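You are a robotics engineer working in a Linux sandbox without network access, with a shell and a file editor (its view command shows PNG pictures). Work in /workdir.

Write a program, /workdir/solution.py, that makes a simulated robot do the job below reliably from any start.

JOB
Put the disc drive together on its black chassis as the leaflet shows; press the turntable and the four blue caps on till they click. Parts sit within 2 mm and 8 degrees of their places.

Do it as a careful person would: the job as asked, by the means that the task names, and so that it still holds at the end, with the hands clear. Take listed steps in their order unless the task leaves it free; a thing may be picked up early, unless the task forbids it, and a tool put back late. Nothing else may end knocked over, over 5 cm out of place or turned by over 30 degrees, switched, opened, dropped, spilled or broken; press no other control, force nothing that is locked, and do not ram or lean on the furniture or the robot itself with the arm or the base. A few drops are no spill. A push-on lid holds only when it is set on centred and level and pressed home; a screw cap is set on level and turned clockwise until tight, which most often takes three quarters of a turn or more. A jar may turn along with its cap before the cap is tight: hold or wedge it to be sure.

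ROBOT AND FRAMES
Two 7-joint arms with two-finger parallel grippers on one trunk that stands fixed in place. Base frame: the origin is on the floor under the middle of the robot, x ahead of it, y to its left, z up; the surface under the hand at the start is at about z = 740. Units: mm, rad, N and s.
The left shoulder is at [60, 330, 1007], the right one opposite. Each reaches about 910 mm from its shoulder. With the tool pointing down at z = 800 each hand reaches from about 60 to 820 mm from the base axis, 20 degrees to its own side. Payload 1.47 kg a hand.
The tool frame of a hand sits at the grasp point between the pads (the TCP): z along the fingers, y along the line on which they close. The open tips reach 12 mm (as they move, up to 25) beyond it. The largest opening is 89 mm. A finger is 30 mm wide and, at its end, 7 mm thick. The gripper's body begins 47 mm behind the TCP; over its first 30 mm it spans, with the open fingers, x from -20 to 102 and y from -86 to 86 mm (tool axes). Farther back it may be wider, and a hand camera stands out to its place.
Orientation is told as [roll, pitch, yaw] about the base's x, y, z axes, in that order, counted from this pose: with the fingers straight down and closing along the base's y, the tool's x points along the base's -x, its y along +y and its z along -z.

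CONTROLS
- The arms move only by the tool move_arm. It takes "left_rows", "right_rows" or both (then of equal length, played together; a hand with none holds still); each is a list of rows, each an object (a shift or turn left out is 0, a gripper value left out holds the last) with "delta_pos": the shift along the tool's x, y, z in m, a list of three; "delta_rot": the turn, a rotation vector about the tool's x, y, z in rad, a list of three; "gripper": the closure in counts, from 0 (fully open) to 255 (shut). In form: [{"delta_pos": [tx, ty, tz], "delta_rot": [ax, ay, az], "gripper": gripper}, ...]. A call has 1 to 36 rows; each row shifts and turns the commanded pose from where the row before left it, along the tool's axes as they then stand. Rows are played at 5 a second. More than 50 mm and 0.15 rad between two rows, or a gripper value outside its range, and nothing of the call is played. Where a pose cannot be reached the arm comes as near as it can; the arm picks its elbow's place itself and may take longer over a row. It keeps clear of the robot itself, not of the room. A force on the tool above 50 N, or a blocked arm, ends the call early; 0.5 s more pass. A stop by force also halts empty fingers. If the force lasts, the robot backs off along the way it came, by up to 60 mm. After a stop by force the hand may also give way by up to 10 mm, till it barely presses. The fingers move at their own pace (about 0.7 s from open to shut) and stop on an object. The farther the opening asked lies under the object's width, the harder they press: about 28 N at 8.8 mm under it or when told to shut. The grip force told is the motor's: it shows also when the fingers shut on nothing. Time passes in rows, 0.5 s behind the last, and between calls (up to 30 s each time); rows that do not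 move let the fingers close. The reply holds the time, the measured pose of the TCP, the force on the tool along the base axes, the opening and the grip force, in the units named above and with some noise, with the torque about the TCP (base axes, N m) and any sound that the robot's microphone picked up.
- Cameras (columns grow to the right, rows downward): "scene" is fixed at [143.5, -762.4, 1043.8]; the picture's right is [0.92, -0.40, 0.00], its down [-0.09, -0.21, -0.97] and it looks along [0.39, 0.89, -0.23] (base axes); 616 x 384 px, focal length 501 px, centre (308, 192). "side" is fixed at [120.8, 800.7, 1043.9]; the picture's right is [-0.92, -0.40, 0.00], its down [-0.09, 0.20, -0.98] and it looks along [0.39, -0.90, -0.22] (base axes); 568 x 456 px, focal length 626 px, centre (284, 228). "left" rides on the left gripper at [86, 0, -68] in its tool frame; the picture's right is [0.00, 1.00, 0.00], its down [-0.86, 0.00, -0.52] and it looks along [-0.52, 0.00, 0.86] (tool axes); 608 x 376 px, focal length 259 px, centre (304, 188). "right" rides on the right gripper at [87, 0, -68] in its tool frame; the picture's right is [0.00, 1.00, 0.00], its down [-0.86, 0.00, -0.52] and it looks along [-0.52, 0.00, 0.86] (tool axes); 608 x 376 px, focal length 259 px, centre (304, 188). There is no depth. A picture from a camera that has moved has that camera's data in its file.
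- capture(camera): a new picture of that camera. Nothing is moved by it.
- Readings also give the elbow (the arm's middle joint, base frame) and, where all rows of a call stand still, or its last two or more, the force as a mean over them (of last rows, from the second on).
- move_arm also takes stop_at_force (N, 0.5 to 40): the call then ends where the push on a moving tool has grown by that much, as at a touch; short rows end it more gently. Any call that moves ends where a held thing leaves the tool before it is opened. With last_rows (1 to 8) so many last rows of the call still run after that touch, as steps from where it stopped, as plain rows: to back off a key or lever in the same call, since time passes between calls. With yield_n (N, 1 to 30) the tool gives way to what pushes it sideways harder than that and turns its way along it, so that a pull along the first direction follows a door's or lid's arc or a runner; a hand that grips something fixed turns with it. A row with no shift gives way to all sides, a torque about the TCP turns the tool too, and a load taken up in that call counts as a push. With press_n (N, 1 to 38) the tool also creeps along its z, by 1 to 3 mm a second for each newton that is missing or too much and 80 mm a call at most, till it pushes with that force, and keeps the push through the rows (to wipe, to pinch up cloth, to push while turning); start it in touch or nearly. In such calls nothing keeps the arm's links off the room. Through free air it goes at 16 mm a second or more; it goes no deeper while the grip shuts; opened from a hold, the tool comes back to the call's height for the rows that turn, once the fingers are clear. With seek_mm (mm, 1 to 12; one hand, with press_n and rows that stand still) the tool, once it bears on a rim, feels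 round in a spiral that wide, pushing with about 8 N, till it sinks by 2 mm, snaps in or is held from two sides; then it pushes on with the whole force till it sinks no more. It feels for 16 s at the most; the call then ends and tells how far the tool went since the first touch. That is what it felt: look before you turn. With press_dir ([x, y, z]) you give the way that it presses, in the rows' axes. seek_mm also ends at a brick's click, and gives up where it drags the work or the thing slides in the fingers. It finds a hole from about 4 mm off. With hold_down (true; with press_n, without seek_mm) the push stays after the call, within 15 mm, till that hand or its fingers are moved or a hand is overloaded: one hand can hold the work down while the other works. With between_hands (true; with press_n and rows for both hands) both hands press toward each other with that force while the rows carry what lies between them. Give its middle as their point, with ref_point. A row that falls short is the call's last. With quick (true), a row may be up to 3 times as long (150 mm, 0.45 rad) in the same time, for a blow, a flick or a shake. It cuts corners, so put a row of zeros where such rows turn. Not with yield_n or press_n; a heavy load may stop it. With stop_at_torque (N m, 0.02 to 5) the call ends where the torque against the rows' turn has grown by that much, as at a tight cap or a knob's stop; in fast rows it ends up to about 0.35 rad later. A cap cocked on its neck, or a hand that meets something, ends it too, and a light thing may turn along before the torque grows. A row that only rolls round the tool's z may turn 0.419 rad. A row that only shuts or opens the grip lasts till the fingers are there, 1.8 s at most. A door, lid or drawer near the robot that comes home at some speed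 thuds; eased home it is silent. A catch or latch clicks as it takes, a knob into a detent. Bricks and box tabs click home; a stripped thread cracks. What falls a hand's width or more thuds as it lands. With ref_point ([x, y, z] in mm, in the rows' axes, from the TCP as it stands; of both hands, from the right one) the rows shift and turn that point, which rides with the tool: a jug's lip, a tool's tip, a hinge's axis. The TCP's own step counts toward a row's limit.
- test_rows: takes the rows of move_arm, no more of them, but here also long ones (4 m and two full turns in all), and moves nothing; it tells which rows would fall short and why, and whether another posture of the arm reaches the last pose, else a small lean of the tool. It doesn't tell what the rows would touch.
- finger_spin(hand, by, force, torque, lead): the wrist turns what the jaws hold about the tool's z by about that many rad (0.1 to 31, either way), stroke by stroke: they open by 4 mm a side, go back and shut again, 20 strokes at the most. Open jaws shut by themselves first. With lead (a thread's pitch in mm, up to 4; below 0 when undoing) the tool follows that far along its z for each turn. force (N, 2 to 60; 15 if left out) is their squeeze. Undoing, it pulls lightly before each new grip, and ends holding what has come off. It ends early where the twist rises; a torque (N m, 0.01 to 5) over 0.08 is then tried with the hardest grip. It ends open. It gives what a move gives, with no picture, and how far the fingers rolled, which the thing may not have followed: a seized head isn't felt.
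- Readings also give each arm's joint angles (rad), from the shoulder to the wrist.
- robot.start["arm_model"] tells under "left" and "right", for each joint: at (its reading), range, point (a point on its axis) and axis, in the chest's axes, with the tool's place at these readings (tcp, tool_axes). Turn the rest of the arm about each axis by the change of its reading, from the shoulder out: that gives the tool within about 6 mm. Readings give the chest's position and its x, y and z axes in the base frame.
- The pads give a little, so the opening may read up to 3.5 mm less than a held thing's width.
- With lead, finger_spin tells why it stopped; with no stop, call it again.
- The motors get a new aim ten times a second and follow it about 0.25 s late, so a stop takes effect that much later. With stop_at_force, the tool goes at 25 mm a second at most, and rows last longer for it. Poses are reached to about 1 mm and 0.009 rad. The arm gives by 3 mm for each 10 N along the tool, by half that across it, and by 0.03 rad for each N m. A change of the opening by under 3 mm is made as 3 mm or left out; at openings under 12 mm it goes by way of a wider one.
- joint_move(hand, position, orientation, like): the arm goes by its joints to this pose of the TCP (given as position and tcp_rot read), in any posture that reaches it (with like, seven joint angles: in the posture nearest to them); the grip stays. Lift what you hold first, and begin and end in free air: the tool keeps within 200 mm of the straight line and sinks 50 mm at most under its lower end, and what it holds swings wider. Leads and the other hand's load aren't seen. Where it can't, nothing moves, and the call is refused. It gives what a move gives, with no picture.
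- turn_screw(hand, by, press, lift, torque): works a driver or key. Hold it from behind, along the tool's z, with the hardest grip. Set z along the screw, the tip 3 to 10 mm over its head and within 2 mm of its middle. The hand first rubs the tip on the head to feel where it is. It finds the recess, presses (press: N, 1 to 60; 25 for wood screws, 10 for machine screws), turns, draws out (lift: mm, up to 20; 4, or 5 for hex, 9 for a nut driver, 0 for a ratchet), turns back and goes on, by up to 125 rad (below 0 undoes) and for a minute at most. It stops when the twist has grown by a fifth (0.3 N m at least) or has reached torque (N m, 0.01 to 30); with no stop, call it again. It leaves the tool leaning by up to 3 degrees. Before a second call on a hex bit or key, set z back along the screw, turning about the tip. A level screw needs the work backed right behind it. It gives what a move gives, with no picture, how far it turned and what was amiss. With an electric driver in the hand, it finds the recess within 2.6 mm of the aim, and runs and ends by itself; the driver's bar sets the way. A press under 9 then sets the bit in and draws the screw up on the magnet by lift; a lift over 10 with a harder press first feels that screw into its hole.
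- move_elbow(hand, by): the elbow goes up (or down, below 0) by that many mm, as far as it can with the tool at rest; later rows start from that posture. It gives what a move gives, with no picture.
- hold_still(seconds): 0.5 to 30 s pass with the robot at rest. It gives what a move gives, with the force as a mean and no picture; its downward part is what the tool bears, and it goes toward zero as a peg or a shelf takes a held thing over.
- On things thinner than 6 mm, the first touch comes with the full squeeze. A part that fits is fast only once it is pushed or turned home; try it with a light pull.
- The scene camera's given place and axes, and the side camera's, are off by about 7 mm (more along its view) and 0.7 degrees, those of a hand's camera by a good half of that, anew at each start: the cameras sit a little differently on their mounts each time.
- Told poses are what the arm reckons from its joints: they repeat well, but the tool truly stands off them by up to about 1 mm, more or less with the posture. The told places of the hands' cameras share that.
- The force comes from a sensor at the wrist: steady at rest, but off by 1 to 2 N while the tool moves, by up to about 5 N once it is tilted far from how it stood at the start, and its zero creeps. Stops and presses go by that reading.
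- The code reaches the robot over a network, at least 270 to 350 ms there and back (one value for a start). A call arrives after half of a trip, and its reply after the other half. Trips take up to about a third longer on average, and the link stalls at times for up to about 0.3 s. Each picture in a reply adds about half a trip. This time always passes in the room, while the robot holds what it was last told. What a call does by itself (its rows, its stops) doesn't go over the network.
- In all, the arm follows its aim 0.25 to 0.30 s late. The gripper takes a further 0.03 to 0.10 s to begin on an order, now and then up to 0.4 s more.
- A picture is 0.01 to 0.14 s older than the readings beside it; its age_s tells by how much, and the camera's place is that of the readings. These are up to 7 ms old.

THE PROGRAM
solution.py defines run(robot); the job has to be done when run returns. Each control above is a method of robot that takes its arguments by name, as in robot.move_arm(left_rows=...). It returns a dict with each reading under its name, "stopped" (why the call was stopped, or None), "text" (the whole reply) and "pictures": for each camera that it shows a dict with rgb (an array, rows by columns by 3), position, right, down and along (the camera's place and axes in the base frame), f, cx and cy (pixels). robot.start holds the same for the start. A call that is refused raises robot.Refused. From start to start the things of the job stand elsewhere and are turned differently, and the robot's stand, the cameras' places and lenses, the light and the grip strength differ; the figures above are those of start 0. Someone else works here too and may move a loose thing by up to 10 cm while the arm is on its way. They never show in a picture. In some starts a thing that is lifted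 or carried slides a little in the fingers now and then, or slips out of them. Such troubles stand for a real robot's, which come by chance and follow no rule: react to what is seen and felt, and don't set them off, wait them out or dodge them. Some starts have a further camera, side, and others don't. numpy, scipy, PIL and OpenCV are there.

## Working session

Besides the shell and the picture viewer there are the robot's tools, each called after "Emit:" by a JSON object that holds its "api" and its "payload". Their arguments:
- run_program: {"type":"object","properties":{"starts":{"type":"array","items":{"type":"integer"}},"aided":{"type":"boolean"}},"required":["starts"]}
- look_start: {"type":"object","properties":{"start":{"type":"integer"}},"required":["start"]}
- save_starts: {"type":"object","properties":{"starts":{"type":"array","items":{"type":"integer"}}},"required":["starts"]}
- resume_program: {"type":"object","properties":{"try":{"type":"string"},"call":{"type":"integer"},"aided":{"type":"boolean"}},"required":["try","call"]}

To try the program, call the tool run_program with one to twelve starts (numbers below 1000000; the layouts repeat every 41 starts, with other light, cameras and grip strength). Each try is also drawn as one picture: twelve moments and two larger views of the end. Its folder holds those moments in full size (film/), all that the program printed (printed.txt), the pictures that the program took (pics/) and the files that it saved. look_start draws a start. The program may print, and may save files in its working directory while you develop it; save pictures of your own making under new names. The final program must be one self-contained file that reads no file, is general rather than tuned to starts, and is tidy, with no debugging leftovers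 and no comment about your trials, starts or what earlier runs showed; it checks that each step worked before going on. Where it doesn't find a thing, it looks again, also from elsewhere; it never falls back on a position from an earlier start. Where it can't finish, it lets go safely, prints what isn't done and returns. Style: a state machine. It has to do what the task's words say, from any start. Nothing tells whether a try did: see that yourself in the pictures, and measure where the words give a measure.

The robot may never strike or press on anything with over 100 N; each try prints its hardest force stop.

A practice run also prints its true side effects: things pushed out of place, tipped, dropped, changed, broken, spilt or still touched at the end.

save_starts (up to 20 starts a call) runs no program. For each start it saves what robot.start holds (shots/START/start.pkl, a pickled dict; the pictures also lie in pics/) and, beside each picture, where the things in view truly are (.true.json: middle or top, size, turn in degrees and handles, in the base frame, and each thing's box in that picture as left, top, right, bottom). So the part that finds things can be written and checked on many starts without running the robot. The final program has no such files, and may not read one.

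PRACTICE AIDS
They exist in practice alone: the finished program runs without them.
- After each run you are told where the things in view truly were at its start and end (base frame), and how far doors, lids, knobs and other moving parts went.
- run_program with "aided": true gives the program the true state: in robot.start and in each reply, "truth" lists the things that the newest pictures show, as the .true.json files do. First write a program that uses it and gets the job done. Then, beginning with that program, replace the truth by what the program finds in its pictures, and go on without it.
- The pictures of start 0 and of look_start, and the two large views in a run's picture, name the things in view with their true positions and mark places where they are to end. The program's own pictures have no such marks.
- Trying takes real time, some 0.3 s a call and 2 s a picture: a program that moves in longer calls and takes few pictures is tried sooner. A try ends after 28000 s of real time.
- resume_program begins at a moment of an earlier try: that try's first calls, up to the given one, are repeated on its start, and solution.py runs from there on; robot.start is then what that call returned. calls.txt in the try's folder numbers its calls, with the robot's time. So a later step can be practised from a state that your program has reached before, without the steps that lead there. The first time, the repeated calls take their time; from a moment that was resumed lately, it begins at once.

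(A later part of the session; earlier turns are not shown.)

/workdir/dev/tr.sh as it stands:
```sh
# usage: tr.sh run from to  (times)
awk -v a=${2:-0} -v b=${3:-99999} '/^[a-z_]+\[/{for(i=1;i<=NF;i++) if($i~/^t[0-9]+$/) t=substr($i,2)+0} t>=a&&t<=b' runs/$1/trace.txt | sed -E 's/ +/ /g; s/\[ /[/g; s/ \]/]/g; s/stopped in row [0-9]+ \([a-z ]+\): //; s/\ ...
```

Emit:
{"api": "run_program", "payload": {"starts": [125,133,139,150,161,162,134,156,123,124,143,160], "aided": true}}

```text
start 125: the program ran to its end; ended at 1339 s after 840 calls; force stops 0; side effects: none; picture: runs/012_start125/film.png
truly, at the start (base frame, mm): rubber damper middle [414.0, 174.0, 754.0], turned 170.0 degrees; rubber damper middle [322.0, 144.0, 747.0], turned 88.0 degrees; rubber damper middle [532.0, 306.0, 754.0], turned 69.0 degrees; rubber damper middle [377.0, -46.0, 754.0], turned 13.0 degrees; steel deck middle [582.0, 165.0, 764.0], turned -152.0 degrees; spindle motor middle [397.0, 9.0, 760.0], turned -6.0 degrees; feed motor middle [637.0, -311.0, 757.0], turned -141.0 degrees; small gear middle [342.0, -45.0, 754.0], turned -179.0 degrees; large gear middle [401.0, -364.0, 746.0], turned -160.0 degrees; laser sled middle [321.0, -256.0, 753.0], turned 104.0 degrees; retaining cap middle [406.0, -225.0, 754.0], turned 85.0 degrees; retaining cap middle [565.0, -121.0, 754.0], turned -99.0 degrees; retaining cap middle [324.0, 51.0, 747.0], turned -93.0 degrees; retaining cap middle [637.0, -168.0, 754.0], turned -117.0 degrees; turntable middle [426.0, -63.0, 754.0], turned 56.0 degrees; green antistatic board middle [491.0, 0.0, 747.0], turned -90.0 degrees
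truly, at the end (base frame, mm): rubber damper middle [494.0, 57.0, 758.0], turned 158.0 degrees; rubber damper middle [576.0, -52.0, 758.0], turned 130.0 degrees; rubber damper middle [494.0, -53.0, 758.0], turned 24.0 degrees; rubber damper middle [576.0, 57.0, 758.0], turned -1.0 degrees; steel deck middle [535.0, 2.0, 774.0], turned -90.0 degrees; spindle motor middle [539.0, 36.0, 778.0], turned 5.0 degrees; feed motor middle [504.0, 31.0, 775.0], turned -115.0 degrees; small gear middle [502.0, 13.0, 779.0], turned 157.0 degrees; large gear middle [506.0, -10.0, 779.0], turned 124.0 degrees; laser sled middle [539.0, -20.0, 776.0], turned 90.0 degrees; retaining cap middle [576.0, -53.0, 772.0], turned 94.0 degrees; retaining cap middle [494.0, 57.0, 772.0], turned -68.0 degrees; retaining cap middle [576.0, 57.0, 772.0], turned -114.0 degrees; retaining cap middle [494.0, -53.0, 772.0], turned -106.0 degrees; turntable middle [539.0, 36.0, 788.0], turned 54.0 degrees; yellow duster middle [535.0, -564.0, 762.0], its own corners [[588.0, -509.0, 741.0], [633.0, -594.0, 743.0], [503.0, -532.0, 792.0], [483.0, -489.0, 741.0]], 20% lying open
415:stopped in row 4 (left hand): held thing lef|520:deck slid in fingers.|1338:The drive is assembled. real 1557 cpu 181

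start 133: the program ran to its end; ended at 1318 s after 810 calls; force stops 0; side effects: none; picture: runs/012_start133/film.png
truly, at the start (base frame, mm): rubber damper middle [733.0, 87.0, 754.0], turned 13.0 degrees; rubber damper middle [535.0, -130.0, 754.0], turned 86.0 degrees; rubber damper middle [768.0, -83.0, 754.0], turned -154.0 degrees; rubber damper middle [490.0, -231.0, 754.0], turned -33.0 degrees; steel deck middle [684.0, 249.0, 762.0], turned 86.0 degrees; spindle motor middle [818.0, -216.0, 752.0], turned 92.0 degrees; feed motor middle [504.0, -299.0, 757.0], turned -2.0 degrees; small gear middle [582.0, -412.0, 746.0], turned 17.0 degrees; large gear middle [599.0, 59.0, 754.0], turned 25.0 degrees; laser sled middle [528.0, -228.0, 756.0], turned 3.0 degrees; retaining cap middle [549.0, -49.0, 754.0], turned 108.0 degrees; retaining cap middle [614.0, -279.0, 754.0], turned -24.0 degrees; retaining cap middle [601.0, -215.0, 754.0], turned -118.0 degrees; retaining cap middle [621.0, -173.0, 754.0], turned 149.0 degrees; turntable middle [800.0, -348.0, 752.0], turned 152.0 degrees; green antistatic board middle [641.0, -50.0, 747.0], turned -90.0 degrees
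truly, at the end (base frame, mm): rubber damper middle [644.0, -103.0, 758.0], turned 5.0 degrees; rubber damper middle [726.0, -103.0, 758.0], turned 86.0 degrees; rubber damper middle [644.0, 7.0, 758.0], turned 161.0 degrees; rubber damper middle [727.0, 6.0, 758.0], turned -28.0 degrees; steel deck middle [686.0, -49.0, 774.0], turned -90.0 degrees; spindle motor middle [690.0, -15.0, 778.0], turned 121.0 degrees; feed motor middle [655.0, -20.0, 775.0], turned 32.0 degrees; small gear middle [653.0, -38.0, 779.0], turned 23.0 degrees; large gear middle [657.0, -61.0, 779.0], turned 33.0 degrees; laser sled middle [689.0, -70.0, 776.0], turned 90.0 degrees; retaining cap middle [644.0, -103.0, 772.0], turned 106.0 degrees; retaining cap middle [727.0, 6.0, 772.0], turned -10.0 degrees; retaining cap middle [726.0, -104.0, 772.0], turned -120.0 degrees; retaining cap middle [645.0, 7.0, 772.0], turned 172.0 degrees; turntable middle [690.0, -15.0, 788.0], turned -177.0 degrees; yellow duster middle [685.0, -614.0, 762.0], its own corners [[738.0, -558.0, 741.0], [783.0, -644.0, 743.0], [653.0, -582.0, 792.0], [633.0, -539.0, 741.0]], 20% lying open
631:sled can't be gripped as it lies.|1317:The drive is assembled. real 1603 cpu 206

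start 139: the program ran to its end; ended at 1430 s after 1158 calls; force stops 0; side effects: none; picture: runs/012_start139/film.png
truly, at the start (base frame, mm): rubber damper middle [489.0, 77.0, 754.0], turned -106.0 degrees; rubber damper middle [552.0, -139.0, 754.0], turned 135.0 degrees; rubber damper middle [622.0, -188.0, 754.0], turned -94.0 degrees; rubber damper middle [579.0, 278.0, 754.0], turned 88.0 degrees; steel deck middle [703.0, 266.0, 761.0], turned -53.0 degrees; spindle motor middle [674.0, -208.0, 760.0], turned 100.0 degrees; feed motor middle [767.0, -105.0, 757.0], turned 6.0 degrees; small gear middle [597.0, 99.0, 754.0], turned 99.0 degrees; large gear middle [530.0, -77.0, 754.0], turned -40.0 degrees; laser sled middle [578.0, -406.0, 753.0], turned 125.0 degrees; retaining cap middle [496.0, 31.0, 754.0], turned 116.0 degrees; retaining cap middle [487.0, 110.0, 754.0], turned -116.0 degrees; retaining cap middle [601.0, -247.0, 754.0], turned -174.0 degrees; retaining cap middle [469.0, -380.0, 747.0], turned -103.0 degrees; turntable middle [632.0, -310.0, 754.0], turned -8.0 degrees; green antistatic board middle [641.0, -50.0, 747.0], turned -90.0 degrees
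truly, at the end (base frame, mm): rubber damper middle [724.0, -104.0, 758.0], turned -144.0 degrees; rubber damper middle [723.0, 7.0, 758.0], turned 121.0 degrees; rubber damper middle [642.0, 7.0, 758.0], turned -76.0 degrees; rubber damper middle [641.0, -103.0, 758.0], turned 64.0 degrees; steel deck middle [683.0, -49.0, 774.0], turned -90.0 degrees; spindle motor middle [686.0, -15.0, 778.0], turned 119.0 degrees; feed motor middle [652.0, -21.0, 775.0], turned -80.0 degrees; small gear middle [650.0, -38.0, 779.0], turned 61.0 degrees; large gear middle [654.0, -61.0, 779.0], turned -61.0 degrees; laser sled middle [687.0, -71.0, 776.0], turned 90.0 degrees; retaining cap middle [496.0, 31.0, 754.0], turned 116.0 degrees; retaining cap middle [488.0, 113.0, 754.0], turned -115.0 degrees; retaining cap middle [601.0, -247.0, 754.0], turned -174.0 degrees; retaining cap middle [544.0, -108.0, 754.0], turned -126.0 degrees; turntable middle [686.0, -15.0, 788.0], turned 26.0 degrees; yellow duster middle [685.0, -615.0, 762.0], its own corners [[738.0, -559.0, 741.0], [783.0, -644.0, 743.0], [653.0, -582.0, 792.0], [633.0, -539.0, 741.0]], 20% lying open
142:fingers missed damper.|810:large gear is not where it was.|1073:arm has no free way.|1084:arm has no free way.|1094:arm has no free way.|1104:arm has no free way.|1113:arm has no free way.|1123:arm has no free way.|..|1429:Not done: cap, cap, cap, cap. real 1474 cpu 178

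start 150: the program ran to its end; ended at 2490 s after 1614 calls; force stops 0; side effects: none; picture: runs/012_start150/film.png
truly, at the start (base frame, mm): rubber damper middle [623.0, 116.0, 754.0], turned 105.0 degrees; rubber damper middle [507.0, 146.0, 754.0], turned -54.0 degrees; rubber damper middle [437.0, 65.0, 754.0], turned 126.0 degrees; rubber damper middle [430.0, 27.0, 754.0], turned -90.0 degrees; steel deck middle [428.0, 264.0, 758.0], turned 28.0 degrees; spindle motor middle [400.0, -39.0, 760.0], turned 97.0 degrees; feed motor middle [715.0, -246.0, 748.0], turned -89.0 degrees; small gear middle [401.0, 127.0, 754.0], turned -177.0 degrees; large gear middle [482.0, -97.0, 754.0], turned 178.0 degrees; laser sled middle [394.0, -237.0, 756.0], turned -120.0 degrees; retaining cap middle [465.0, 110.0, 754.0], turned 127.0 degrees; retaining cap middle [481.0, -234.0, 754.0], turned -77.0 degrees; retaining cap middle [706.0, -208.0, 747.0], turned 95.0 degrees; retaining cap middle [691.0, -128.0, 754.0], turned -135.0 degrees; turntable middle [679.0, -330.0, 755.0], turned -114.0 degrees; green antistatic board middle [541.0, 0.0, 747.0], turned -90.0 degrees
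truly, at the end (base frame, mm): rubber damper middle [542.0, -53.0, 758.0], turned 86.0 degrees; rubber damper middle [543.0, 57.0, 758.0], turned -61.0 degrees; rubber damper middle [625.0, -53.0, 758.0], turned 131.0 degrees; rubber damper middle [625.0, 57.0, 758.0], turned -74.0 degrees; steel deck middle [584.0, 2.0, 774.0], turned -90.0 degrees; spindle motor middle [588.0, 36.0, 778.0], turned 115.0 degrees; feed motor middle [553.0, 30.0, 775.0], turned -111.0 degrees; small gear middle [551.0, 12.0, 779.0], turned 175.0 degrees; large gear middle [555.0, -10.0, 779.0], turned -165.0 degrees; laser sled middle [588.0, -20.0, 776.0], turned -90.0 degrees; retaining cap middle [625.0, 57.0, 772.0], turned 109.0 degrees; retaining cap middle [625.0, -53.0, 772.0], turned -60.0 degrees; retaining cap middle [446.0, -59.0, 754.0], turned 25.0 degrees; retaining cap middle [543.0, 57.0, 772.0], turned -104.0 degrees; turntable middle [588.0, 36.0, 788.0], turned -37.0 degrees; yellow duster middle [585.0, -564.0, 762.0], its own corners [[638.0, -509.0, 741.0], [683.0, -594.0, 743.0], [553.0, -532.0, 792.0], [533.0, -489.0, 741.0]], 20% lying open
366:deck slid in fingers.|1021:cap can't be gripped as it lies.|1103:cap can't be gripped as it lies.|1182:cap can't be gripped as it lies.|1261:cap can't be gripped as it lies.|1407:cap can't be gripped as it lies.|1485:cap can't be gripped as it lies.|1559:cap can't be gripped as it lies.|..|2489:Not done: cap. real 2481 cpu 387

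start 161: the program ran to its end; ended at 1209 s after 773 calls; force stops 0; side effects: none; picture: runs/012_start161/film.png
truly, at the start (base frame, mm): rubber damper middle [622.0, 98.0, 754.0], turned 52.0 degrees; rubber damper middle [557.0, -138.0, 754.0], turned -155.0 degrees; rubber damper middle [624.0, -157.0, 754.0], turned 11.0 degrees; rubber damper middle [538.0, -299.0, 754.0], turned 76.0 degrees; steel deck middle [730.0, 176.0, 763.0], turned 11.0 degrees; spindle motor middle [857.0, -38.0, 756.0], turned 130.0 degrees; feed motor middle [537.0, -345.0, 757.0], turned -3.0 degrees; small gear middle [702.0, -389.0, 754.0], turned -21.0 degrees; large gear middle [818.0, -358.0, 754.0], turned -86.0 degrees; laser sled middle [597.0, -438.0, 756.0], turned -93.0 degrees; retaining cap middle [723.0, -327.0, 754.0], turned -40.0 degrees; retaining cap middle [601.0, -15.0, 754.0], turned -140.0 degrees; retaining cap middle [641.0, -214.0, 754.0], turned -128.0 degrees; retaining cap middle [695.0, -204.0, 754.0], turned -105.0 degrees; turntable middle [527.0, -239.0, 750.0], turned -25.0 degrees; green antistatic board middle [691.0, -100.0, 747.0], turned -90.0 degrees
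truly, at the end (base frame, mm): rubber damper middle [777.0, -155.0, 758.0], turned 23.0 degrees; rubber damper middle [696.0, -44.0, 758.0], turned -154.0 degrees; rubber damper middle [695.0, -154.0, 758.0], turned 10.0 degrees; rubber damper middle [778.0, -45.0, 758.0], turned 98.0 degrees; steel deck middle [737.0, -100.0, 774.0], turned -90.0 degrees; spindle motor middle [741.0, -66.0, 778.0], turned 147.0 degrees; feed motor middle [706.0, -71.0, 775.0], turned 11.0 degrees; small gear middle [704.0, -89.0, 779.0], turned 12.0 degrees; large gear middle [708.0, -111.0, 779.0], turned -98.0 degrees; laser sled middle [741.0, -122.0, 776.0], turned -91.0 degrees; retaining cap middle [695.0, -154.0, 772.0], turned -30.0 degrees; retaining cap middle [778.0, -45.0, 772.0], turned -141.0 degrees; retaining cap middle [777.0, -155.0, 772.0], turned -132.0 degrees; retaining cap middle [696.0, -44.0, 772.0], turned -81.0 degrees; turntable middle [741.0, -66.0, 788.0], turned -17.0 degrees
147:damper slid in fingers.|1209:The drive is assembled. real 1426 cpu 154

start 162: the program ran to its end; ended at 2389 s after 1704 calls; force stops 0; side effects: none; picture: runs/012_start162/film.png
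truly, at the start (base frame, mm): rubber damper middle [560.0, 125.0, 754.0], turned -15.0 degrees; rubber damper middle [486.0, 152.0, 754.0], turned -61.0 degrees; rubber damper middle [443.0, 295.0, 754.0], turned 13.0 degrees; rubber damper middle [684.0, 80.0, 754.0], turned 35.0 degrees; steel deck middle [580.0, 318.0, 760.0], turned 27.0 degrees; spindle motor middle [387.0, -61.0, 760.0], turned 153.0 degrees; feed motor middle [726.0, -46.0, 748.0], turned 91.0 degrees; small gear middle [662.0, -222.0, 754.0], turned 90.0 degrees; large gear middle [429.0, -250.0, 754.0], turned -179.0 degrees; laser sled middle [698.0, -97.0, 753.0], turned -79.0 degrees; retaining cap middle [387.0, 85.0, 754.0], turned -1.0 degrees; retaining cap middle [586.0, -253.0, 754.0], turned 81.0 degrees; retaining cap middle [705.0, -337.0, 746.0], turned -53.0 degrees; retaining cap middle [657.0, -363.0, 746.0], turned -74.0 degrees; turntable middle [458.0, -321.0, 754.0], turned 69.0 degrees; green antistatic board middle [541.0, 0.0, 747.0], turned -90.0 degrees
truly, at the end (base frame, mm): rubber damper middle [542.0, 54.0, 758.0], turned -61.0 degrees; rubber damper middle [624.0, 53.0, 758.0], turned -56.0 degrees; rubber damper middle [623.0, -56.0, 758.0], turned 24.0 degrees; rubber damper middle [541.0, -56.0, 758.0], turned 16.0 degrees; steel deck middle [583.0, -2.0, 774.0], turned -90.0 degrees; spindle motor middle [587.0, 32.0, 778.0], turned 173.0 degrees; feed motor middle [552.0, 27.0, 775.0], turned 86.0 degrees; small gear middle [550.0, 9.0, 779.0], turned 113.0 degrees; large gear middle [440.0, 0.0, 754.0], turned -139.0 degrees; laser sled middle [582.0, -20.0, 777.0], turned -90.0 degrees; retaining cap middle [387.0, 85.0, 754.0], turned -1.0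 degrees; retaining cap middle [586.0, -253.0, 754.0], turned 81.0 degrees; retaining cap middle [705.0, -337.0, 746.0], turned -53.0 degrees; retaining cap middle [657.0, -363.0, 746.0], turned -74.0 degrees; turntable middle [458.0, -321.0, 754.0], turned 69.0 degrees; yellow duster middle [585.0, -564.0, 762.0], its own corners [[638.0, -509.0, 741.0], [683.0, -594.0, 743.0], [553.0, -532.0, 792.0], [533.0, -489.0, 741.0]], 20% lying open
235:damper is not where it was.|956:large gear does not go in.|1053:large gear does not go in.|1148:large gear does not go in.|1243:large gear does not go in.|1338:large gear does not go in.|1438:large gear does not go in.|1534:large gear does not go in.|..|2388:Not done: large gear, turntable, cap, cap, c real 2509 cpu 255

start 134: the program ran to its end; ended at 1622 s after 1034 calls; force stops 0; side effects: none; picture: runs/012_start134/film.png
truly, at the start (base frame, mm): rubber damper middle [360.0, 253.0, 754.0], turned -36.0 degrees; rubber damper middle [445.0, 68.0, 754.0], turned 50.0 degrees; rubber damper middle [382.0, 288.0, 754.0], turned 110.0 degrees; rubber damper middle [631.0, -83.0, 754.0], turned 70.0 degrees; steel deck middle [515.0, 208.0, 765.0], turned -55.0 degrees; spindle motor middle [659.0, -161.0, 752.0], turned -78.0 degrees; feed motor middle [501.0, -379.0, 757.0], turned -167.0 degrees; small gear middle [383.0, -373.0, 754.0], turned 87.0 degrees; large gear middle [331.0, -351.0, 752.0], turned 77.0 degrees; laser sled middle [331.0, -193.0, 753.0], turned 58.0 degrees; retaining cap middle [416.0, -80.0, 754.0], turned -175.0 degrees; retaining cap middle [574.0, -396.0, 754.0], turned -158.0 degrees; retaining cap middle [532.0, -243.0, 754.0], turned 129.0 degrees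; retaining cap middle [590.0, -327.0, 754.0], turned -6.0 degrees; turntable middle [515.0, 64.0, 754.0], turned -174.0 degrees; green antistatic board middle [491.0, -50.0, 747.0], turned -90.0 degrees
truly, at the end (base frame, mm): rubber damper middle [574.0, -104.0, 758.0], turned -59.0 degrees; rubber damper middle [493.0, 6.0, 758.0], turned 51.0 degrees; rubber damper middle [574.0, 5.0, 758.0], turned 83.0 degrees; rubber damper middle [492.0, -104.0, 758.0], turned 36.0 degrees; steel deck middle [533.0, -49.0, 774.0], turned -91.0 degrees; spindle motor middle [537.0, -16.0, 778.0], turned -75.0 degrees; feed motor middle [502.0, -21.0, 775.0], turned -126.0 degrees; small gear middle [500.0, -38.0, 779.0], turned 130.0 degrees; large gear middle [504.0, -61.0, 779.0], turned 175.0 degrees; laser sled middle [537.0, -70.0, 776.0], turned 90.0 degrees; retaining cap middle [574.0, -104.0, 772.0], turned 167.0 degrees; retaining cap middle [492.0, 6.0, 772.0], turned -108.0 degrees; retaining cap middle [574.0, 6.0, 772.0], turned 159.0 degrees; retaining cap middle [492.0, -104.0, 772.0], turned 20.0 degrees; turntable middle [537.0, -16.0, 788.0], turned 176.0 degrees; yellow duster middle [535.0, -614.0, 762.0], its own corners [[588.0, -559.0, 741.0], [633.0, -644.0, 743.0], [503.0, -582.0, 792.0], [483.0, -539.0, 741.0]], 20% lying open
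359:stopped in row 5 (left hand): held thing lef|783:arm has no free way.|878:arm has no free way.|1155:cap is not where it was.|1621:The drive is assembled. real 1697 cpu 209

start 156: the program ran to its end; ended at 1220 s after 817 calls; force stops 0; side effects: none; picture: runs/012_start156/film.png
truly, at the start (base frame, mm): rubber damper middle [418.0, 208.0, 754.0], turned -9.0 degrees; rubber damper middle [491.0, 78.0, 754.0], turned 56.0 degrees; rubber damper middle [483.0, 146.0, 754.0], turned 38.0 degrees; rubber damper middle [373.0, 406.0, 746.0], turned -24.0 degrees; steel deck middle [547.0, 335.0, 764.0], turned -95.0 degrees; spindle motor middle [450.0, -263.0, 756.0], turned 138.0 degrees; feed motor middle [686.0, 48.0, 757.0], turned -56.0 degrees; small gear middle [505.0, -86.0, 754.0], turned 123.0 degrees; large gear middle [381.0, -147.0, 753.0], turned -86.0 degrees; laser sled middle [690.0, -190.0, 756.0], turned -135.0 degrees; retaining cap middle [641.0, 223.0, 754.0], turned 77.0 degrees; retaining cap middle [438.0, 179.0, 754.0], turned -85.0 degrees; retaining cap middle [452.0, 63.0, 754.0], turned -154.0 degrees; retaining cap middle [483.0, -142.0, 754.0], turned -137.0 degrees; turntable middle [669.0, -99.0, 754.0], turned 122.0 degrees; green antistatic board middle [541.0, 100.0, 747.0], turned -90.0 degrees
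truly, at the end (base frame, mm): rubber damper middle [624.0, 153.0, 758.0], turned -31.0 degrees; rubber damper middle [542.0, 43.0, 758.0], turned 19.0 degrees; rubber damper middle [541.0, 153.0, 758.0], turned 50.0 degrees; rubber damper middle [623.0, 43.0, 758.0], turned -56.0 degrees; steel deck middle [583.0, 98.0, 774.0], turned -90.0 degrees; spindle motor middle [586.0, 132.0, 778.0], turned -176.0 degrees; feed motor middle [552.0, 126.0, 775.0], turned -83.0 degrees; small gear middle [550.0, 109.0, 779.0], turned 149.0 degrees; large gear middle [554.0, 86.0, 779.0], turned -74.0 degrees; laser sled middle [587.0, 75.0, 776.0], turned -91.0 degrees; retaining cap middle [541.0, 153.0, 772.0], turned 69.0 degrees; retaining cap middle [624.0, 43.0, 772.0], turned -89.0 degrees; retaining cap middle [623.0, 153.0, 772.0], turned -133.0 degrees; retaining cap middle [542.0, 43.0, 772.0], turned -120.0 degrees; turntable middle [586.0, 132.0, 788.0], turned 150.0 degrees; yellow duster middle [585.0, -464.0, 762.0], its own corners [[638.0, -408.0, 741.0], [683.0, -494.0, 743.0], [553.0, -432.0, 792.0], [533.0, -389.0, 741.0]], 20% lying open
131:damper slid in fingers.|218:damper slid in fingers.|1219:The drive is assembled. real 1419 cpu 127

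start 123: the program ran to its end; ended at 1096 s after 694 calls; force stops 0; side effects: none; picture: runs/012_start123/film.png
truly, at the start (base frame, mm): rubber damper middle [372.0, 130.0, 746.0], turned 145.0 degrees; rubber damper middle [481.0, 90.0, 754.0], turned -81.0 degrees; rubber damper middle [450.0, -6.0, 754.0], turned 138.0 degrees; rubber damper middle [432.0, -47.0, 754.0], turned 73.0 degrees; steel deck middle [475.0, 320.0, 758.0], turned 99.0 degrees; spindle motor middle [676.0, -146.0, 760.0], turned -34.0 degrees; feed motor middle [448.0, -140.0, 757.0], turned 120.0 degrees; small gear middle [662.0, -211.0, 754.0], turned -125.0 degrees; large gear middle [712.0, -45.0, 746.0], turned 99.0 degrees; laser sled middle [507.0, -140.0, 756.0], turned 89.0 degrees; retaining cap middle [625.0, 150.0, 754.0], turned -35.0 degrees; retaining cap middle [533.0, -334.0, 754.0], turned 109.0 degrees; retaining cap middle [540.0, -194.0, 754.0], turned 91.0 degrees; retaining cap middle [627.0, -209.0, 754.0], turned 62.0 degrees; turntable middle [380.0, -319.0, 752.0], turned -110.0 degrees; green antistatic board middle [541.0, 0.0, 747.0], turned -90.0 degrees
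truly, at the end (base frame, mm): rubber damper middle [627.0, -52.0, 758.0], turned 122.0 degrees; rubber damper middle [627.0, 58.0, 758.0], turned -85.0 degrees; rubber damper middle [545.0, 58.0, 758.0], turned 156.0 degrees; rubber damper middle [545.0, -52.0, 758.0], turned 80.0 degrees; steel deck middle [586.0, 3.0, 774.0], turned -90.0 degrees; spindle motor middle [589.0, 37.0, 778.0], turned -22.0 degrees; feed motor middle [555.0, 31.0, 775.0], turned 123.0 degrees; small gear middle [553.0, 13.0, 779.0], turned -111.0 degrees; large gear middle [557.0, -9.0, 779.0], turned 109.0 degrees; laser sled middle [590.0, -18.0, 776.0], turned 90.0 degrees; retaining cap middle [545.0, -52.0, 772.0], turned -58.0 degrees; retaining cap middle [627.0, -52.0, 772.0], turned 126.0 degrees; retaining cap middle [627.0, 58.0, 772.0], turned 116.0 degrees; retaining cap middle [545.0, 58.0, 772.0], turned 88.0 degrees; turntable middle [589.0, 37.0, 788.0], turned -83.0 degrees; yellow duster middle [585.0, -564.0, 762.0], its own corners [[638.0, -509.0, 741.0], [683.0, -594.0, 743.0], [553.0, -532.0, 792.0], [533.0, -489.0, 741.0]], 20% lying open
1095:The drive is assembled. real 1361 cpu 164

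start 124: the program ran to its end; ended at 1102 s after 722 calls; force stops 0; side effects: none; picture: runs/012_start124/film.png
truly, at the start (base frame, mm): rubber damper middle [496.0, 300.0, 754.0], turned -43.0 degrees; rubber damper middle [812.0, 24.0, 746.0], turned 145.0 degrees; rubber damper middle [605.0, 100.0, 754.0], turned -91.0 degrees; rubber damper middle [548.0, -33.0, 754.0], turned 30.0 degrees; steel deck middle [748.0, 265.0, 763.0], turned -53.0 degrees; spindle motor middle [677.0, -119.0, 760.0], turned 141.0 degrees; feed motor middle [564.0, -343.0, 757.0], turned -35.0 degrees; small gear middle [564.0, -84.0, 754.0], turned -118.0 degrees; large gear middle [472.0, -292.0, 746.0], turned 138.0 degrees; laser sled middle [618.0, -151.0, 756.0], turned 21.0 degrees; retaining cap middle [470.0, 191.0, 746.0], turned 179.0 degrees; retaining cap middle [495.0, -147.0, 754.0], turned -156.0 degrees; retaining cap middle [722.0, -180.0, 754.0], turned 7.0 degrees; retaining cap middle [624.0, -305.0, 754.0], turned 148.0 degrees; turntable middle [575.0, 17.0, 754.0], turned -113.0 degrees; green antistatic board middle [641.0, 0.0, 747.0], turned -90.0 degrees
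truly, at the end (base frame, mm): rubber damper middle [728.0, -53.0, 758.0], turned -67.0 degrees; rubber damper middle [646.0, -53.0, 758.0], turned -171.0 degrees; rubber damper middle [726.0, 57.0, 758.0], turned -70.0 degrees; rubber damper middle [645.0, 56.0, 758.0], turned 29.0 degrees; steel deck middle [686.0, 1.0, 774.0], turned -90.0 degrees; spindle motor middle [690.0, 36.0, 778.0], turned 151.0 degrees; feed motor middle [656.0, 29.0, 775.0], turned -4.0 degrees; small gear middle [654.0, 12.0, 779.0], turned -108.0 degrees; large gear middle [658.0, -11.0, 779.0], turned 162.0 degrees; laser sled middle [691.0, -21.0, 776.0], turned 90.0 degrees; retaining cap middle [727.0, -53.0, 772.0], turned 32.0 degrees; retaining cap middle [727.0, 57.0, 772.0], turned -132.0 degrees; retaining cap middle [645.0, 56.0, 772.0], turned 30.0 degrees; retaining cap middle [645.0, -54.0, 772.0], turned 168.0 degrees; turntable middle [690.0, 36.0, 788.0], turned -110.0 degrees; yellow duster middle [685.0, -565.0, 762.0], its own corners [[738.0, -509.0, 741.0], [783.0, -594.0, 743.0], [653.0, -532.0, 792.0], [633.0, -489.0, 741.0]], 20% lying open
972:cap slid in fingers.|1101:The drive is assembled. real 1355 cpu 134

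start 143: the program ran to its end; ended at 1094 s after 687 calls; force stops 0; side effects: none; picture: runs/012_start143/film.png
truly, at the start (base frame, mm): rubber damper middle [596.0, 54.0, 754.0], turned 110.0 degrees; rubber damper middle [494.0, 265.0, 754.0], turned 106.0 degrees; rubber damper middle [528.0, 59.0, 754.0], turned -92.0 degrees; rubber damper middle [599.0, 188.0, 754.0], turned -105.0 degrees; steel deck middle [721.0, 265.0, 764.0], turned -164.0 degrees; spindle motor middle [771.0, -122.0, 760.0], turned -34.0 degrees; feed motor middle [528.0, -324.0, 757.0], turned 56.0 degrees; small gear middle [518.0, 119.0, 754.0], turned 57.0 degrees; large gear middle [507.0, -135.0, 754.0], turned 5.0 degrees; laser sled middle [774.0, -331.0, 756.0], turned 123.0 degrees; retaining cap middle [729.0, 126.0, 754.0], turned 52.0 degrees; retaining cap middle [475.0, -215.0, 746.0], turned 37.0 degrees; retaining cap middle [476.0, -359.0, 746.0], turned -155.0 degrees; retaining cap middle [704.0, -129.0, 754.0], turned -116.0 degrees; turntable middle [774.0, -246.0, 754.0], turned 112.0 degrees; green antistatic board middle [641.0, 0.0, 747.0], turned -90.0 degrees
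truly, at the end (base frame, mm): rubber damper middle [645.0, -55.0, 758.0], turned 55.0 degrees; rubber damper middle [727.0, -55.0, 758.0], turned 87.0 degrees; rubber damper middle [727.0, 54.0, 758.0], turned -80.0 degrees; rubber damper middle [646.0, 55.0, 758.0], turned -113.0 degrees; steel deck middle [686.0, -1.0, 774.0], turned -90.0 degrees; spindle motor middle [690.0, 34.0, 778.0], turned -21.0 degrees; feed motor middle [656.0, 28.0, 775.0], turned 142.0 degrees; small gear middle [654.0, 10.0, 779.0], turned 49.0 degrees; large gear middle [658.0, -12.0, 779.0], turned 5.0 degrees; laser sled middle [690.0, -22.0, 776.0], turned 90.0 degrees; retaining cap middle [645.0, 55.0, 772.0], turned 51.0 degrees; retaining cap middle [727.0, -55.0, 772.0], turned -60.0 degrees; retaining cap middle [727.0, 55.0, 772.0], turned -67.0 degrees; retaining cap middle [645.0, -55.0, 772.0], turned -113.0 degrees; turntable middle [690.0, 34.0, 788.0], turned 135.0 degrees; yellow duster middle [685.0, -565.0, 762.0], its own corners [[738.0, -509.0, 741.0], [783.0, -594.0, 743.0], [653.0, -532.0, 792.0], [633.0, -489.0, 741.0]], 20% lying open
1094:The drive is assembled. real 1329 cpu 123

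start 160: the program ran to its end; ended at 1268 s after 825 calls; force stops 0; side effects: none; picture: runs/012_start160/film.png
truly, at the start (base frame, mm): rubber damper middle [614.0, 219.0, 754.0], turned 54.0 degrees; rubber damper middle [529.0, 330.0, 754.0], turned -13.0 degrees; rubber damper middle [500.0, -106.0, 754.0], turned 16.0 degrees; rubber damper middle [612.0, 292.0, 754.0], turned -76.0 degrees; steel deck middle [720.0, 198.0, 765.0], turned 47.0 degrees; spindle motor middle [515.0, -4.0, 760.0], turned -180.0 degrees; feed motor middle [575.0, -35.0, 757.0], turned -167.0 degrees; small gear middle [794.0, 66.0, 754.0], turned 152.0 degrees; large gear middle [574.0, 21.0, 754.0], turned 121.0 degrees; laser sled middle [739.0, -340.0, 756.0], turned -124.0 degrees; retaining cap middle [807.0, 17.0, 746.0], turned -43.0 degrees; retaining cap middle [587.0, -86.0, 754.0], turned 81.0 degrees; retaining cap middle [471.0, 58.0, 746.0], turned 13.0 degrees; retaining cap middle [784.0, -91.0, 754.0], turned 112.0 degrees; turntable middle [643.0, -302.0, 754.0], turned -89.0 degrees; green antistatic board middle [641.0, 0.0, 747.0], turned -90.0 degrees
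truly, at the end (base frame, mm): rubber damper middle [646.0, 55.0, 758.0], turned 16.0 degrees; rubber damper middle [728.0, -56.0, 758.0], turned -34.0 degrees; rubber damper middle [646.0, -56.0, 758.0], turned 22.0 degrees; rubber damper middle [727.0, 54.0, 758.0], turned -92.0 degrees; steel deck middle [687.0, -1.0, 774.0], turned -90.0 degrees; spindle motor middle [691.0, 33.0, 778.0], turned -170.0 degrees; feed motor middle [656.0, 27.0, 775.0], turned -169.0 degrees; small gear middle [654.0, 9.0, 779.0], turned 113.0 degrees; large gear middle [658.0, -13.0, 779.0], turned 125.0 degrees; laser sled middle [691.0, -24.0, 776.0], turned -89.0 degrees; retaining cap middle [645.0, 54.0, 772.0], turned 32.0 degrees; retaining cap middle [727.0, 55.0, 772.0], turned 103.0 degrees; retaining cap middle [728.0, -55.0, 772.0], turned -107.0 degrees; retaining cap middle [646.0, -56.0, 772.0], turned 114.0 degrees; turntable middle [691.0, 33.0, 788.0], turned -69.0 degrees; yellow duster middle [685.0, -565.0, 762.0], its own corners [[738.0, -509.0, 741.0], [783.0, -594.0, 743.0], [653.0, -532.0, 792.0], [633.0, -489.0, 741.0]], 20% lying open
234:damper slid in fingers.|328:damper slid in fingers.|766:stopped in row 7 (right hand): held thing le|1268:The drive is assembled. real 1476 cpu 134
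```

```bash
cd /workdir; W=260 bash dev/tr.sh 012_start139 985 1100; echo; echo ------150; W=170 bash dev/tr.sh 012_start150 960 1110; echo ...; W=170 bash dev/tr.sh 012_start150 1270 1410
```

```text
press[turntable] t985 #163
 mv r t996 at [695.4 -10.6 821.1] miss [0.9 -0 3.9] F [-0.3 0 5.2] w 0.0 
 mv r t998 at [695.8 -10.4 820.9] miss [1.7 0.3 7.2] F [-1.6 -0.5 8.6] w 0.0 
 mv r t1000 at [695.6 -10.1 820.7] miss [2.3 0.8 10.5] F [-2.2 -1.5 12.9] w 0.0 
 mv r t1002 at [695.6 -10.2 820.6] miss [3 1.3 13.9] F [-2.1 -0.9 15.6] w 0.0 
 mv r t1003 at [695.7 -10.2 820.5] miss [3.7 1.7 17.3] F [-2.3 -0.8 18.8] w 0.0 
 mv r t1005 at [695.7 -10.1 820.4] miss [4.4 2.3 20.7] F [-2.4 -0.9 21.8] w 0.0 
 mv r t1007 at [695.8 -10.1 820.3] miss [5.2 2.8 24.1] F [-3.3 -1.2 26] w 0.0 
 mv r t1008 at [695.8 -10 820.3] miss [6 3.4 27.6] F [-3.1 -1.1 28.9] w 0.0 
 mv r t1010 at [695.6 -10.1 819.1] miss [6.6 4 29.9] F [-3.8 -1.4 32.1] w 0.0 : snap
examine[cap] t1014 #163
 rec cap True [469.7 -379.7 747.5] tilt 87 e0.45 p0.71 TRUE cap d[-0.7 -0.3 -0.5] tilt 87
 plan right RELAY cost 3.5 w14 lean 28 world lean -59 at [-8.9 0 26.2]
pick[cap] t1024 #166
 elbow r [0.3 0 -0.6 2.5 0 0.6 -0.1] -> [0.3 0 -0.6 2.5 0 0.6 -0.1] tool [-0.1 0.1 0]
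 pre 0.50 [-0.9 0.3 -0]
set_down[cap] t1046 #168
 elbow r [2.2 -0.9 -2.4 2.9 0.1 -1.5 -0.6] -> [2.8 -0.7 -2.9 2.9 0 -1.5 -0.1] tool [0.1 -0.2 -0.2]
 down left [-0.7 -0.6 3.9] stop
examine[cap] t1060 #168
 elbow r [3.1 -1.5 -1.6 1.1 1.6 -1.6 -2.6] -> [3.1 -1.5 -1.6 1.1 1.6 -1.6 -2.6] tool [-0.1 0 -0.1]
 elbow r [2.8 -1.3 -1.7 1.4 1.9 -1.5 -2.4] -> [3 -0.9 -2.3 1.4 2.5 -1.1 -2.7] tool [0.4 0.7 -0.2]
 elbow r [3 -0.8 -2.1 1.6 2.4 -1.2 -2.4] -> [3 -0.8 -2.2 1.6 2.5 -1.1 -2.4] tool [0 -0.1 0]
 cannot r [499.4 -34.6 825.5] q [3 -0.8 -2.2 1.6 2.5 -1.1 -2.4] row 4 (row 4: joint 1, 6 at its end (1 is at the shoulder); short by 30.0 mm and 0.0 rad; another posture of the arm reaches the last pose)
 cannot r [499.4 -34.6 825.5] q [3 -0.8 -2.2 1.6 2.5 -1.1 -2.4] row 4 (row 4: joint 1, 6 at its end (1 is at the shoulder); short by 30.0 mm and 0.0 rad; another posture of the arm reaches the last pose)
 cannot r [499.4 -34.6 825.5] q [3 -0.8 -2.2 1.6 2.5 -1.1 -2.4] row 4 (row 4: joint 1, 6 at its end (1 is at the shoulder); short by 30.0 mm and 0.0 rad; another posture of the arm reaches the last pose)
 cannot r [499.4 -34.6 825.5] q [3 -0.8 -2.2 1.6 2.5 -1.1 -2.4] row 4 (row 4: joint 1, 6 at its end (1 is at the shoulder); short by 32.0 mm and 0.0 rad; another posture of the arm reaches the last pose)
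 elbow r [3 -0.8 -2.2 1.6 2.5 -1.1 -2.4] -> [3 -0.7 -2.3 1.6 2.5 -1.1 -2.5] tool [0 0 0]
 cannot r [499.4 -34.6 825.5] q [3 -0.7 -2.3 1.6 2.5 -1.1 -2.5] row 4 (row 4: joint 1, 6 at its end (1 is at the shoulder); short by 30.0 mm and 0.0 rad; another posture of the arm reaches the last pose)
 cannot r [499.4 -34.6 825.5] q [3 -0.7 -2.3 1.6 2.5 -1.1 -2.5] row 4 (row 4: joint 1, 6 at its end (1 is at the shoulder); short by 30.0 mm and 0.0 rad; another posture of the arm reaches the last pose)
 cannot r [499.4 -34.6 825.5] q [3 -0.7 -2.3 1.6 2.5 -1.1 -2.5] row 4 (row 4: joint 1, 6 at its end (1 is at the shoulder); short by 30.0 mm and 0.0 rad; another posture of the arm reaches the last pose)
 cannot r [499.4 -34.6 825.5] q [3 -0.7 -2.3 1.6 2.5 -1.1 -2.5] row 4 (row 4: joint 1, 6 at its end (1 is at the shoulder); short by 32.0 mm and 0.0 rad; another posture of the arm reaches the last pose)
!! Trying again: the arm has no free way.
recover[cap] t1074 #170
survey[cap] t1080 #170
 elbow r [3 -0.8 -2.1 1.6 2.4 -1.2 -2.4] -> [3 -0.7 -2.2 1.5 2.5 -1.2 -2.5] tool [0.1 0.1 0.3]
 cannot r [675.5 -34.6 898.6] q [3 -0.7 -2.2 1.5 2.5 -1.2 -2.5] row 4, 5, 6, 7 (row 4: joint 1, 6 at its end (1 is at the shoulder); short by 34.0 mm and 0.087 rad; another posture of the arm reaches the last pose
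 cannot r [675.5 -34.6 898.6] q [3 -0.7 -2.2 1.5 2.5 -1.2 -2.5] row 4, 5, 6, 7 (row 4: joint 1, 6 at its end (1 is at the shoulder); short by 38.0 mm and 0.105 rad; another posture of the arm reaches the last pose
 cannot r [675.5 -34.6 898.6] q [3 -0.7 -2.2 1.5 2.5 -1.2 -2.5] row 3, 4, 5, 6, 7 (row 3: joint 1, 6 at its end (1 is at the shoulder); short by 4.0 mm and 0.0 rad; another posture of the arm reaches the last pose
 cannot r [675.5 -34.6 898.6] q [3 -0.7 -2.2 1.5 2.5 -1.2 -2.5] row 4, 5, 6, 7, 8 (row 4: joint 1, 6 at its end (1 is at the shoulder); short by 11.0 mm and 0.017 rad; another posture of the arm reaches the last p
 elbow r [3 -0.7 -2.2 1.5 2.5 -1.2 -2.5] -> [3.1 -0.7 -2.3 1.5 2.6 -1.2 -2.5] tool [-0.3 -0.2 -0.6]
 cannot r [675.5 -34.6 898.6] q [3.1 -0.7 -2.3 1.5 2.6 -1.2 -2.5] row 4, 5, 6, 7 (row 4: joint 1, 6 at its end (1 is at the shoulder); short by 34.0 mm and 0.087 rad; another posture of the arm reaches the last pose
 cannot r [675.5 -34.6 898.6] q [3.1 -0.7 -2.3 1.5 2.6 -1.2 -2.5] row 4, 5, 6, 7 (row 4: joint 1, 6 at its end (1 is at the shoulder); short by 38.0 mm and 0.105 rad; another posture of the arm reaches the last pose
 cannot r [675.5 -34.6 898.6] q [3.1 -0.7 -2.3 1.5 2.6 -1.2 -2.5] row 3, 4, 5, 6, 7 (row 3: joint 1, 6 at its end (1 is at the shoulder); short by 4.0 mm and 0.0 rad; another posture of the arm reaches the last pose
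 cannot r [675.5 -34.6 898.6] q [3.1 -0.7 -2.3 1.5 2.6 -1.2 -2.5] row 4, 5, 6, 7, 8 (row 4: joint 1, 6 at its end (1 is at the shoulder); short by 11.0 mm and 0.017 rad; another posture of the arm reaches the last p
!! Trying again: the arm has no free way.
recover[cap] t1084 #170
survey[cap] t1090 #170
 elbow r [3 -0.7 -2 1.5 2.5 -1.3 -2.4] -> [3 -0.7 -2.1 1.5 2.5 -1.3 -2.5] tool [0.1 -0.1 0.1]
 cannot r [691.9 -22.3 913.6] q [3 -0.7 -2.1 1.5 2.5 -1.3 -2.5] row 4, 5, 6, 7, 8, 9 (row 4: joint 1, 6 at its end (1 is at the shoulder); short by 31.0 mm and 0.105 rad; another posture of the arm reaches the las
 cannot r [691.9 -22.3 913.6] q [3 -0.7 -2.1 1.5 2.5 -1.3 -2.5] row 4, 5, 6, 7, 8, 9 (row 4: joint 1, 6 at its end (1 is at the shoulder); short by 32.0 mm and 0.105 rad; another posture of the arm reaches the las
 cannot r [691.9 -22.3 913.6] q [3 -0.7 -2.1 1.5 2.5 -1.3 -2.5] row 4, 5, 6, 7, 8, 9 (row 4: joint 1, 6 at its end (1 is at the shoulder); short by 33.0 mm and 0.105 rad; another posture of the arm reaches the las
 cannot r [691.9 -22.3 913.6] q [3 -0.7 -2.1 1.5 2.5 -1.3 -2.5] row 3, 4, 5, 6, 7, 8, 9 (row 3: joint 1, 6 at its end (1 is at the shoulder); short by 10.0 mm and 0.035 rad; another posture of the arm reaches the 
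 elbow r [3 -0.7 -2.1 1.5 2.5 -1.3 -2.5] -> [3 -0.7 -2.1 1.5 2.5 -1.3 -2.5] tool [-0.1 0.1 -0.1]
 cannot r [691.9 -22.3 913.6] q [3 -0.7 -2.1 1.5 2.5 -1.3 -2.5] row 4, 5, 6, 7, 8, 9 (row 4: joint 1, 6 at its end (1 is at the shoulder); short by 31.0 mm and 0.105 rad; another posture of the arm reaches the las
 cannot r [691.9 -22.3 913.6] q [3 -0.7 -2.1 1.5 2.5 -1.3 -2.5] row 4, 5, 6, 7, 8, 9 (row 4: joint 1, 6 at its end (1 is at the shoulder); short by 32.0 mm and 0.105 rad; another posture of the arm reaches the las
 cannot r [691.9 -22.3 913.6] q [3 -0.7 -2.1 1.5 2.5 -1.3 -2.5] row 4, 5, 6, 7, 8, 9 (row 4: joint 1, 6 at its end (1 is at the shoulder); short by 33.0 mm and 0.105 rad; another posture of the arm reaches the las
 cannot r [691.9 -22.3 913.6] q [3 -0.7 -2.1 1.5 2.5 -1.3 -2.5] row 3, 4, 5, 6, 7, 8, 9 (row 3: joint 1, 6 at its end (1 is at the shoulder); short by 10.0 mm and 0.035 rad; another posture of the arm reaches the 
!! Trying again: the arm has no free way.
recover[cap] t1094 #170
survey[cap] t1100 #170
 elbow r [3 -0.7 -2 1.4 2.5 -1.4 -2.5] -> [3 -0.7 -2.1 1.4 2.6 -1.4 -2.5] tool [0.1 0 0]
 cannot r [680.9 -10.8 883.6] q [3 -0.7 -2.1 1.4 2.6 -1.4 -2.5] row 4, 5, 6, 7, 8, 9, 10, 11 (row 4: joint 1, 6 at its end (1 is at the shoulder); short by 27.0 mm and 0.105 rad; another posture of the arm reaches
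 cannot r [680.9 -10.8 883.6] q [3 -0.7 -2.1 1.4 2.6 -1.4 -2.5] row 4, 5, 6, 7, 8, 9, 10, 11 (row 4: joint 1, 6 at its end (1 is at the shoulder); short by 27.0 mm and 0.105 rad; another posture of the arm reaches
 cannot r [680.9 -10.8 883.6] q [3 -0.7 -2.1 1.4 2.6 -1.4 -2.5] row 3, 4, 5, 6, 7, 8, 9, 10, 11 (row 3: joint 1, 6 at its end (1 is at the shoulder); short by 4.0 mm and 0.017 rad; another posture of the arm reach
 cannot r [680.9 -10.8 883.6] q [3 -0.7 -2.1 1.4 2.6 -1.4 -2.5] row 3, 4, 5, 6, 7, 8, 9, 10, 11 (row 3: joint 1, 6 at its end (1 is at the shoulder); short by 5.0 mm and 0.017 rad; another posture of the arm reach
 elbow r [3 -0.7 -2.1 1.4 2.6 -1.4 -2.5] -> [3 -0.7 -2.1 1.4 2.6 -1.4 -2.5] tool [0 0 0]
 cannot r [680.9 -10.8 883.6] q [3 -0.7 -2.1 1.4 2.6 -1.4 -2.5] row 4, 5, 6, 7, 8, 9, 10, 11 (row 4: joint 1, 6 at its end (1 is at the shoulder); short by 27.0 mm and 0.105 rad; another posture of the arm reaches
 cannot r [680.9 -10.8 883.6] q [3 -0.7 -2.1 1.4 2.6 -1.4 -2.5] row 4, 5, 6, 7, 8, 9, 10, 11 (row 4: joint 1, 6 at its end (1 is at the shoulder); short by 27.0 mm and 0.105 rad; another posture of the arm reaches
 cannot r [680.9 -10.8 883.6] q [3 -0.7 -2.1 1.4 2.6 -1.4 -2.5] row 3, 4, 5, 6, 7, 8, 9, 10, 11 (row 3: joint 1, 6 at its end (1 is at the shoulder); short by 4.0 mm and 0.017 rad; another posture of the arm reach
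 cannot r [680.9 -10.8 883.6] q [3 -0.7 -2.1 1.4 2.6 -1.4 -2.5] row 3, 4, 5, 6, 7, 8, 9, 10, 11 (row 3: joint 1, 6 at its end (1 is at the shoulder); short by 5.0 mm and 0.017 rad; another posture of the arm reach
!! Trying again: the arm has no free way.

------150
examine[cap] t970 #150
 rec cap True [705.8 -208.1 747.8] tilt 90 e0.47 p0.80 TRUE cap d[0.2 0.1 -0.8] tilt 87
 plan right RELAY cost 3.8 w14 lean 28 world lean -62 at [-8.9 0 24.7]
pick[cap] t980 #153
 pre 0.46 [-1.2 -0.2 -0]
set_down[cap] t997 #155
 down left [1.1 0.7 4.4] stop
examine[cap] t1008 #155
 elbow r [1.4 0.4 -0.8 2.2 0.4 0.7 0.3] -> [1.3 0.4 -0.7 2.2 0.3 0.7 0.4] tool [0 -0.1 0]
 elbow r [1.3 0.1 -0.8 2.5 0.1 0.6 0.4] -> [1.3 0.1 -0.8 2.5 0.1 0.6 0.4] tool [0 0.1 0.1]
 elbow r [1.4 0 -0.7 2.4 0 0.7 0.7] -> [1.4 0 -0.7 2.4 0 0.7 0.7] tool [-0.1 0 0]
 rec cap True [446.6 -58.9 755.3] tilt 180 e0.64 p0.86 TRUE cap d[-0.6 -0.1 -1.3] tilt 180
!! Trying again: the cap can't be gripped as it lies.
recover[cap] t1021 #158
survey[cap] t1031 #158
 elbow r [1.4 0.3 -0.6 2.1 0.2 0.8 0.6] -> [1.4 0.3 -0.6 2.1 0.2 0.8 0.6] tool [0 0 -0.1]
 stock 2 + 13 chassis [583.3 1.8 748.5]
 cpu 12
examine[cap] t1083 #170
 rec cap True [446.6 -59 755.2] tilt 180 e0.68 p0.87 TRUE cap d[-0.6 -0 -1.2] tilt 180
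!! Trying again: the cap can't be gripped as it lies.
recover[cap] t1104 #173
...
survey[cap] t1271 #203
 stock 2 + 13 chassis [583.2 1.7 748.6]
examine[cap] t1320 #215
 elbow r [0.9 0.6 -0.7 1.7 0.5 1 -0.1] -> [0.5 0.5 -0.2 1.7 0.1 1 0.1] tool [0.4 -0.7 0.5]
 rec cap True [691 -127.9 754.4] tilt 0 e0.56 p0.79 TRUE cap d[-0 -0.1 -0.4] tilt 0
 plan right SEAT cost 0.1 w14 lean -0 world lean 0 at [0 0 26.9]
pick[cap] t1343 #218
 pre 0.59 [-0.1 -0 -0]
insert[cap] t1356 #220
 like 0.68
 down left [0.2 0.2 4.4] stop
examine[cap] t1370 #221
 confirmed cap [-0.3 -0.2 1.3] e0.66 p0.81 TRUE cap d[0.1 -0.1 0.2] tilt 0
press[cap] t1380 #224
 mv r t1393 at [542.7 57.3 803.4] miss [1.2 0.6 6.8] F [-1.9 -2 10] w 0.0 
 mv r t1394 at [542.8 57.6 802.6] miss [1.8 1.1 9.5] F [-4.1 -4.1 14.9] w 0.0 : snap
examine[cap] t1398 #224
 rec cap True [446.2 -59.1 755.1] tilt 180 e0.66 p0.81 TRUE cap d[-0.2 0.1 -1.1] tilt 180
!! Trying again: the cap can't be gripped as it lies.
recover[cap] t1408 #227
```

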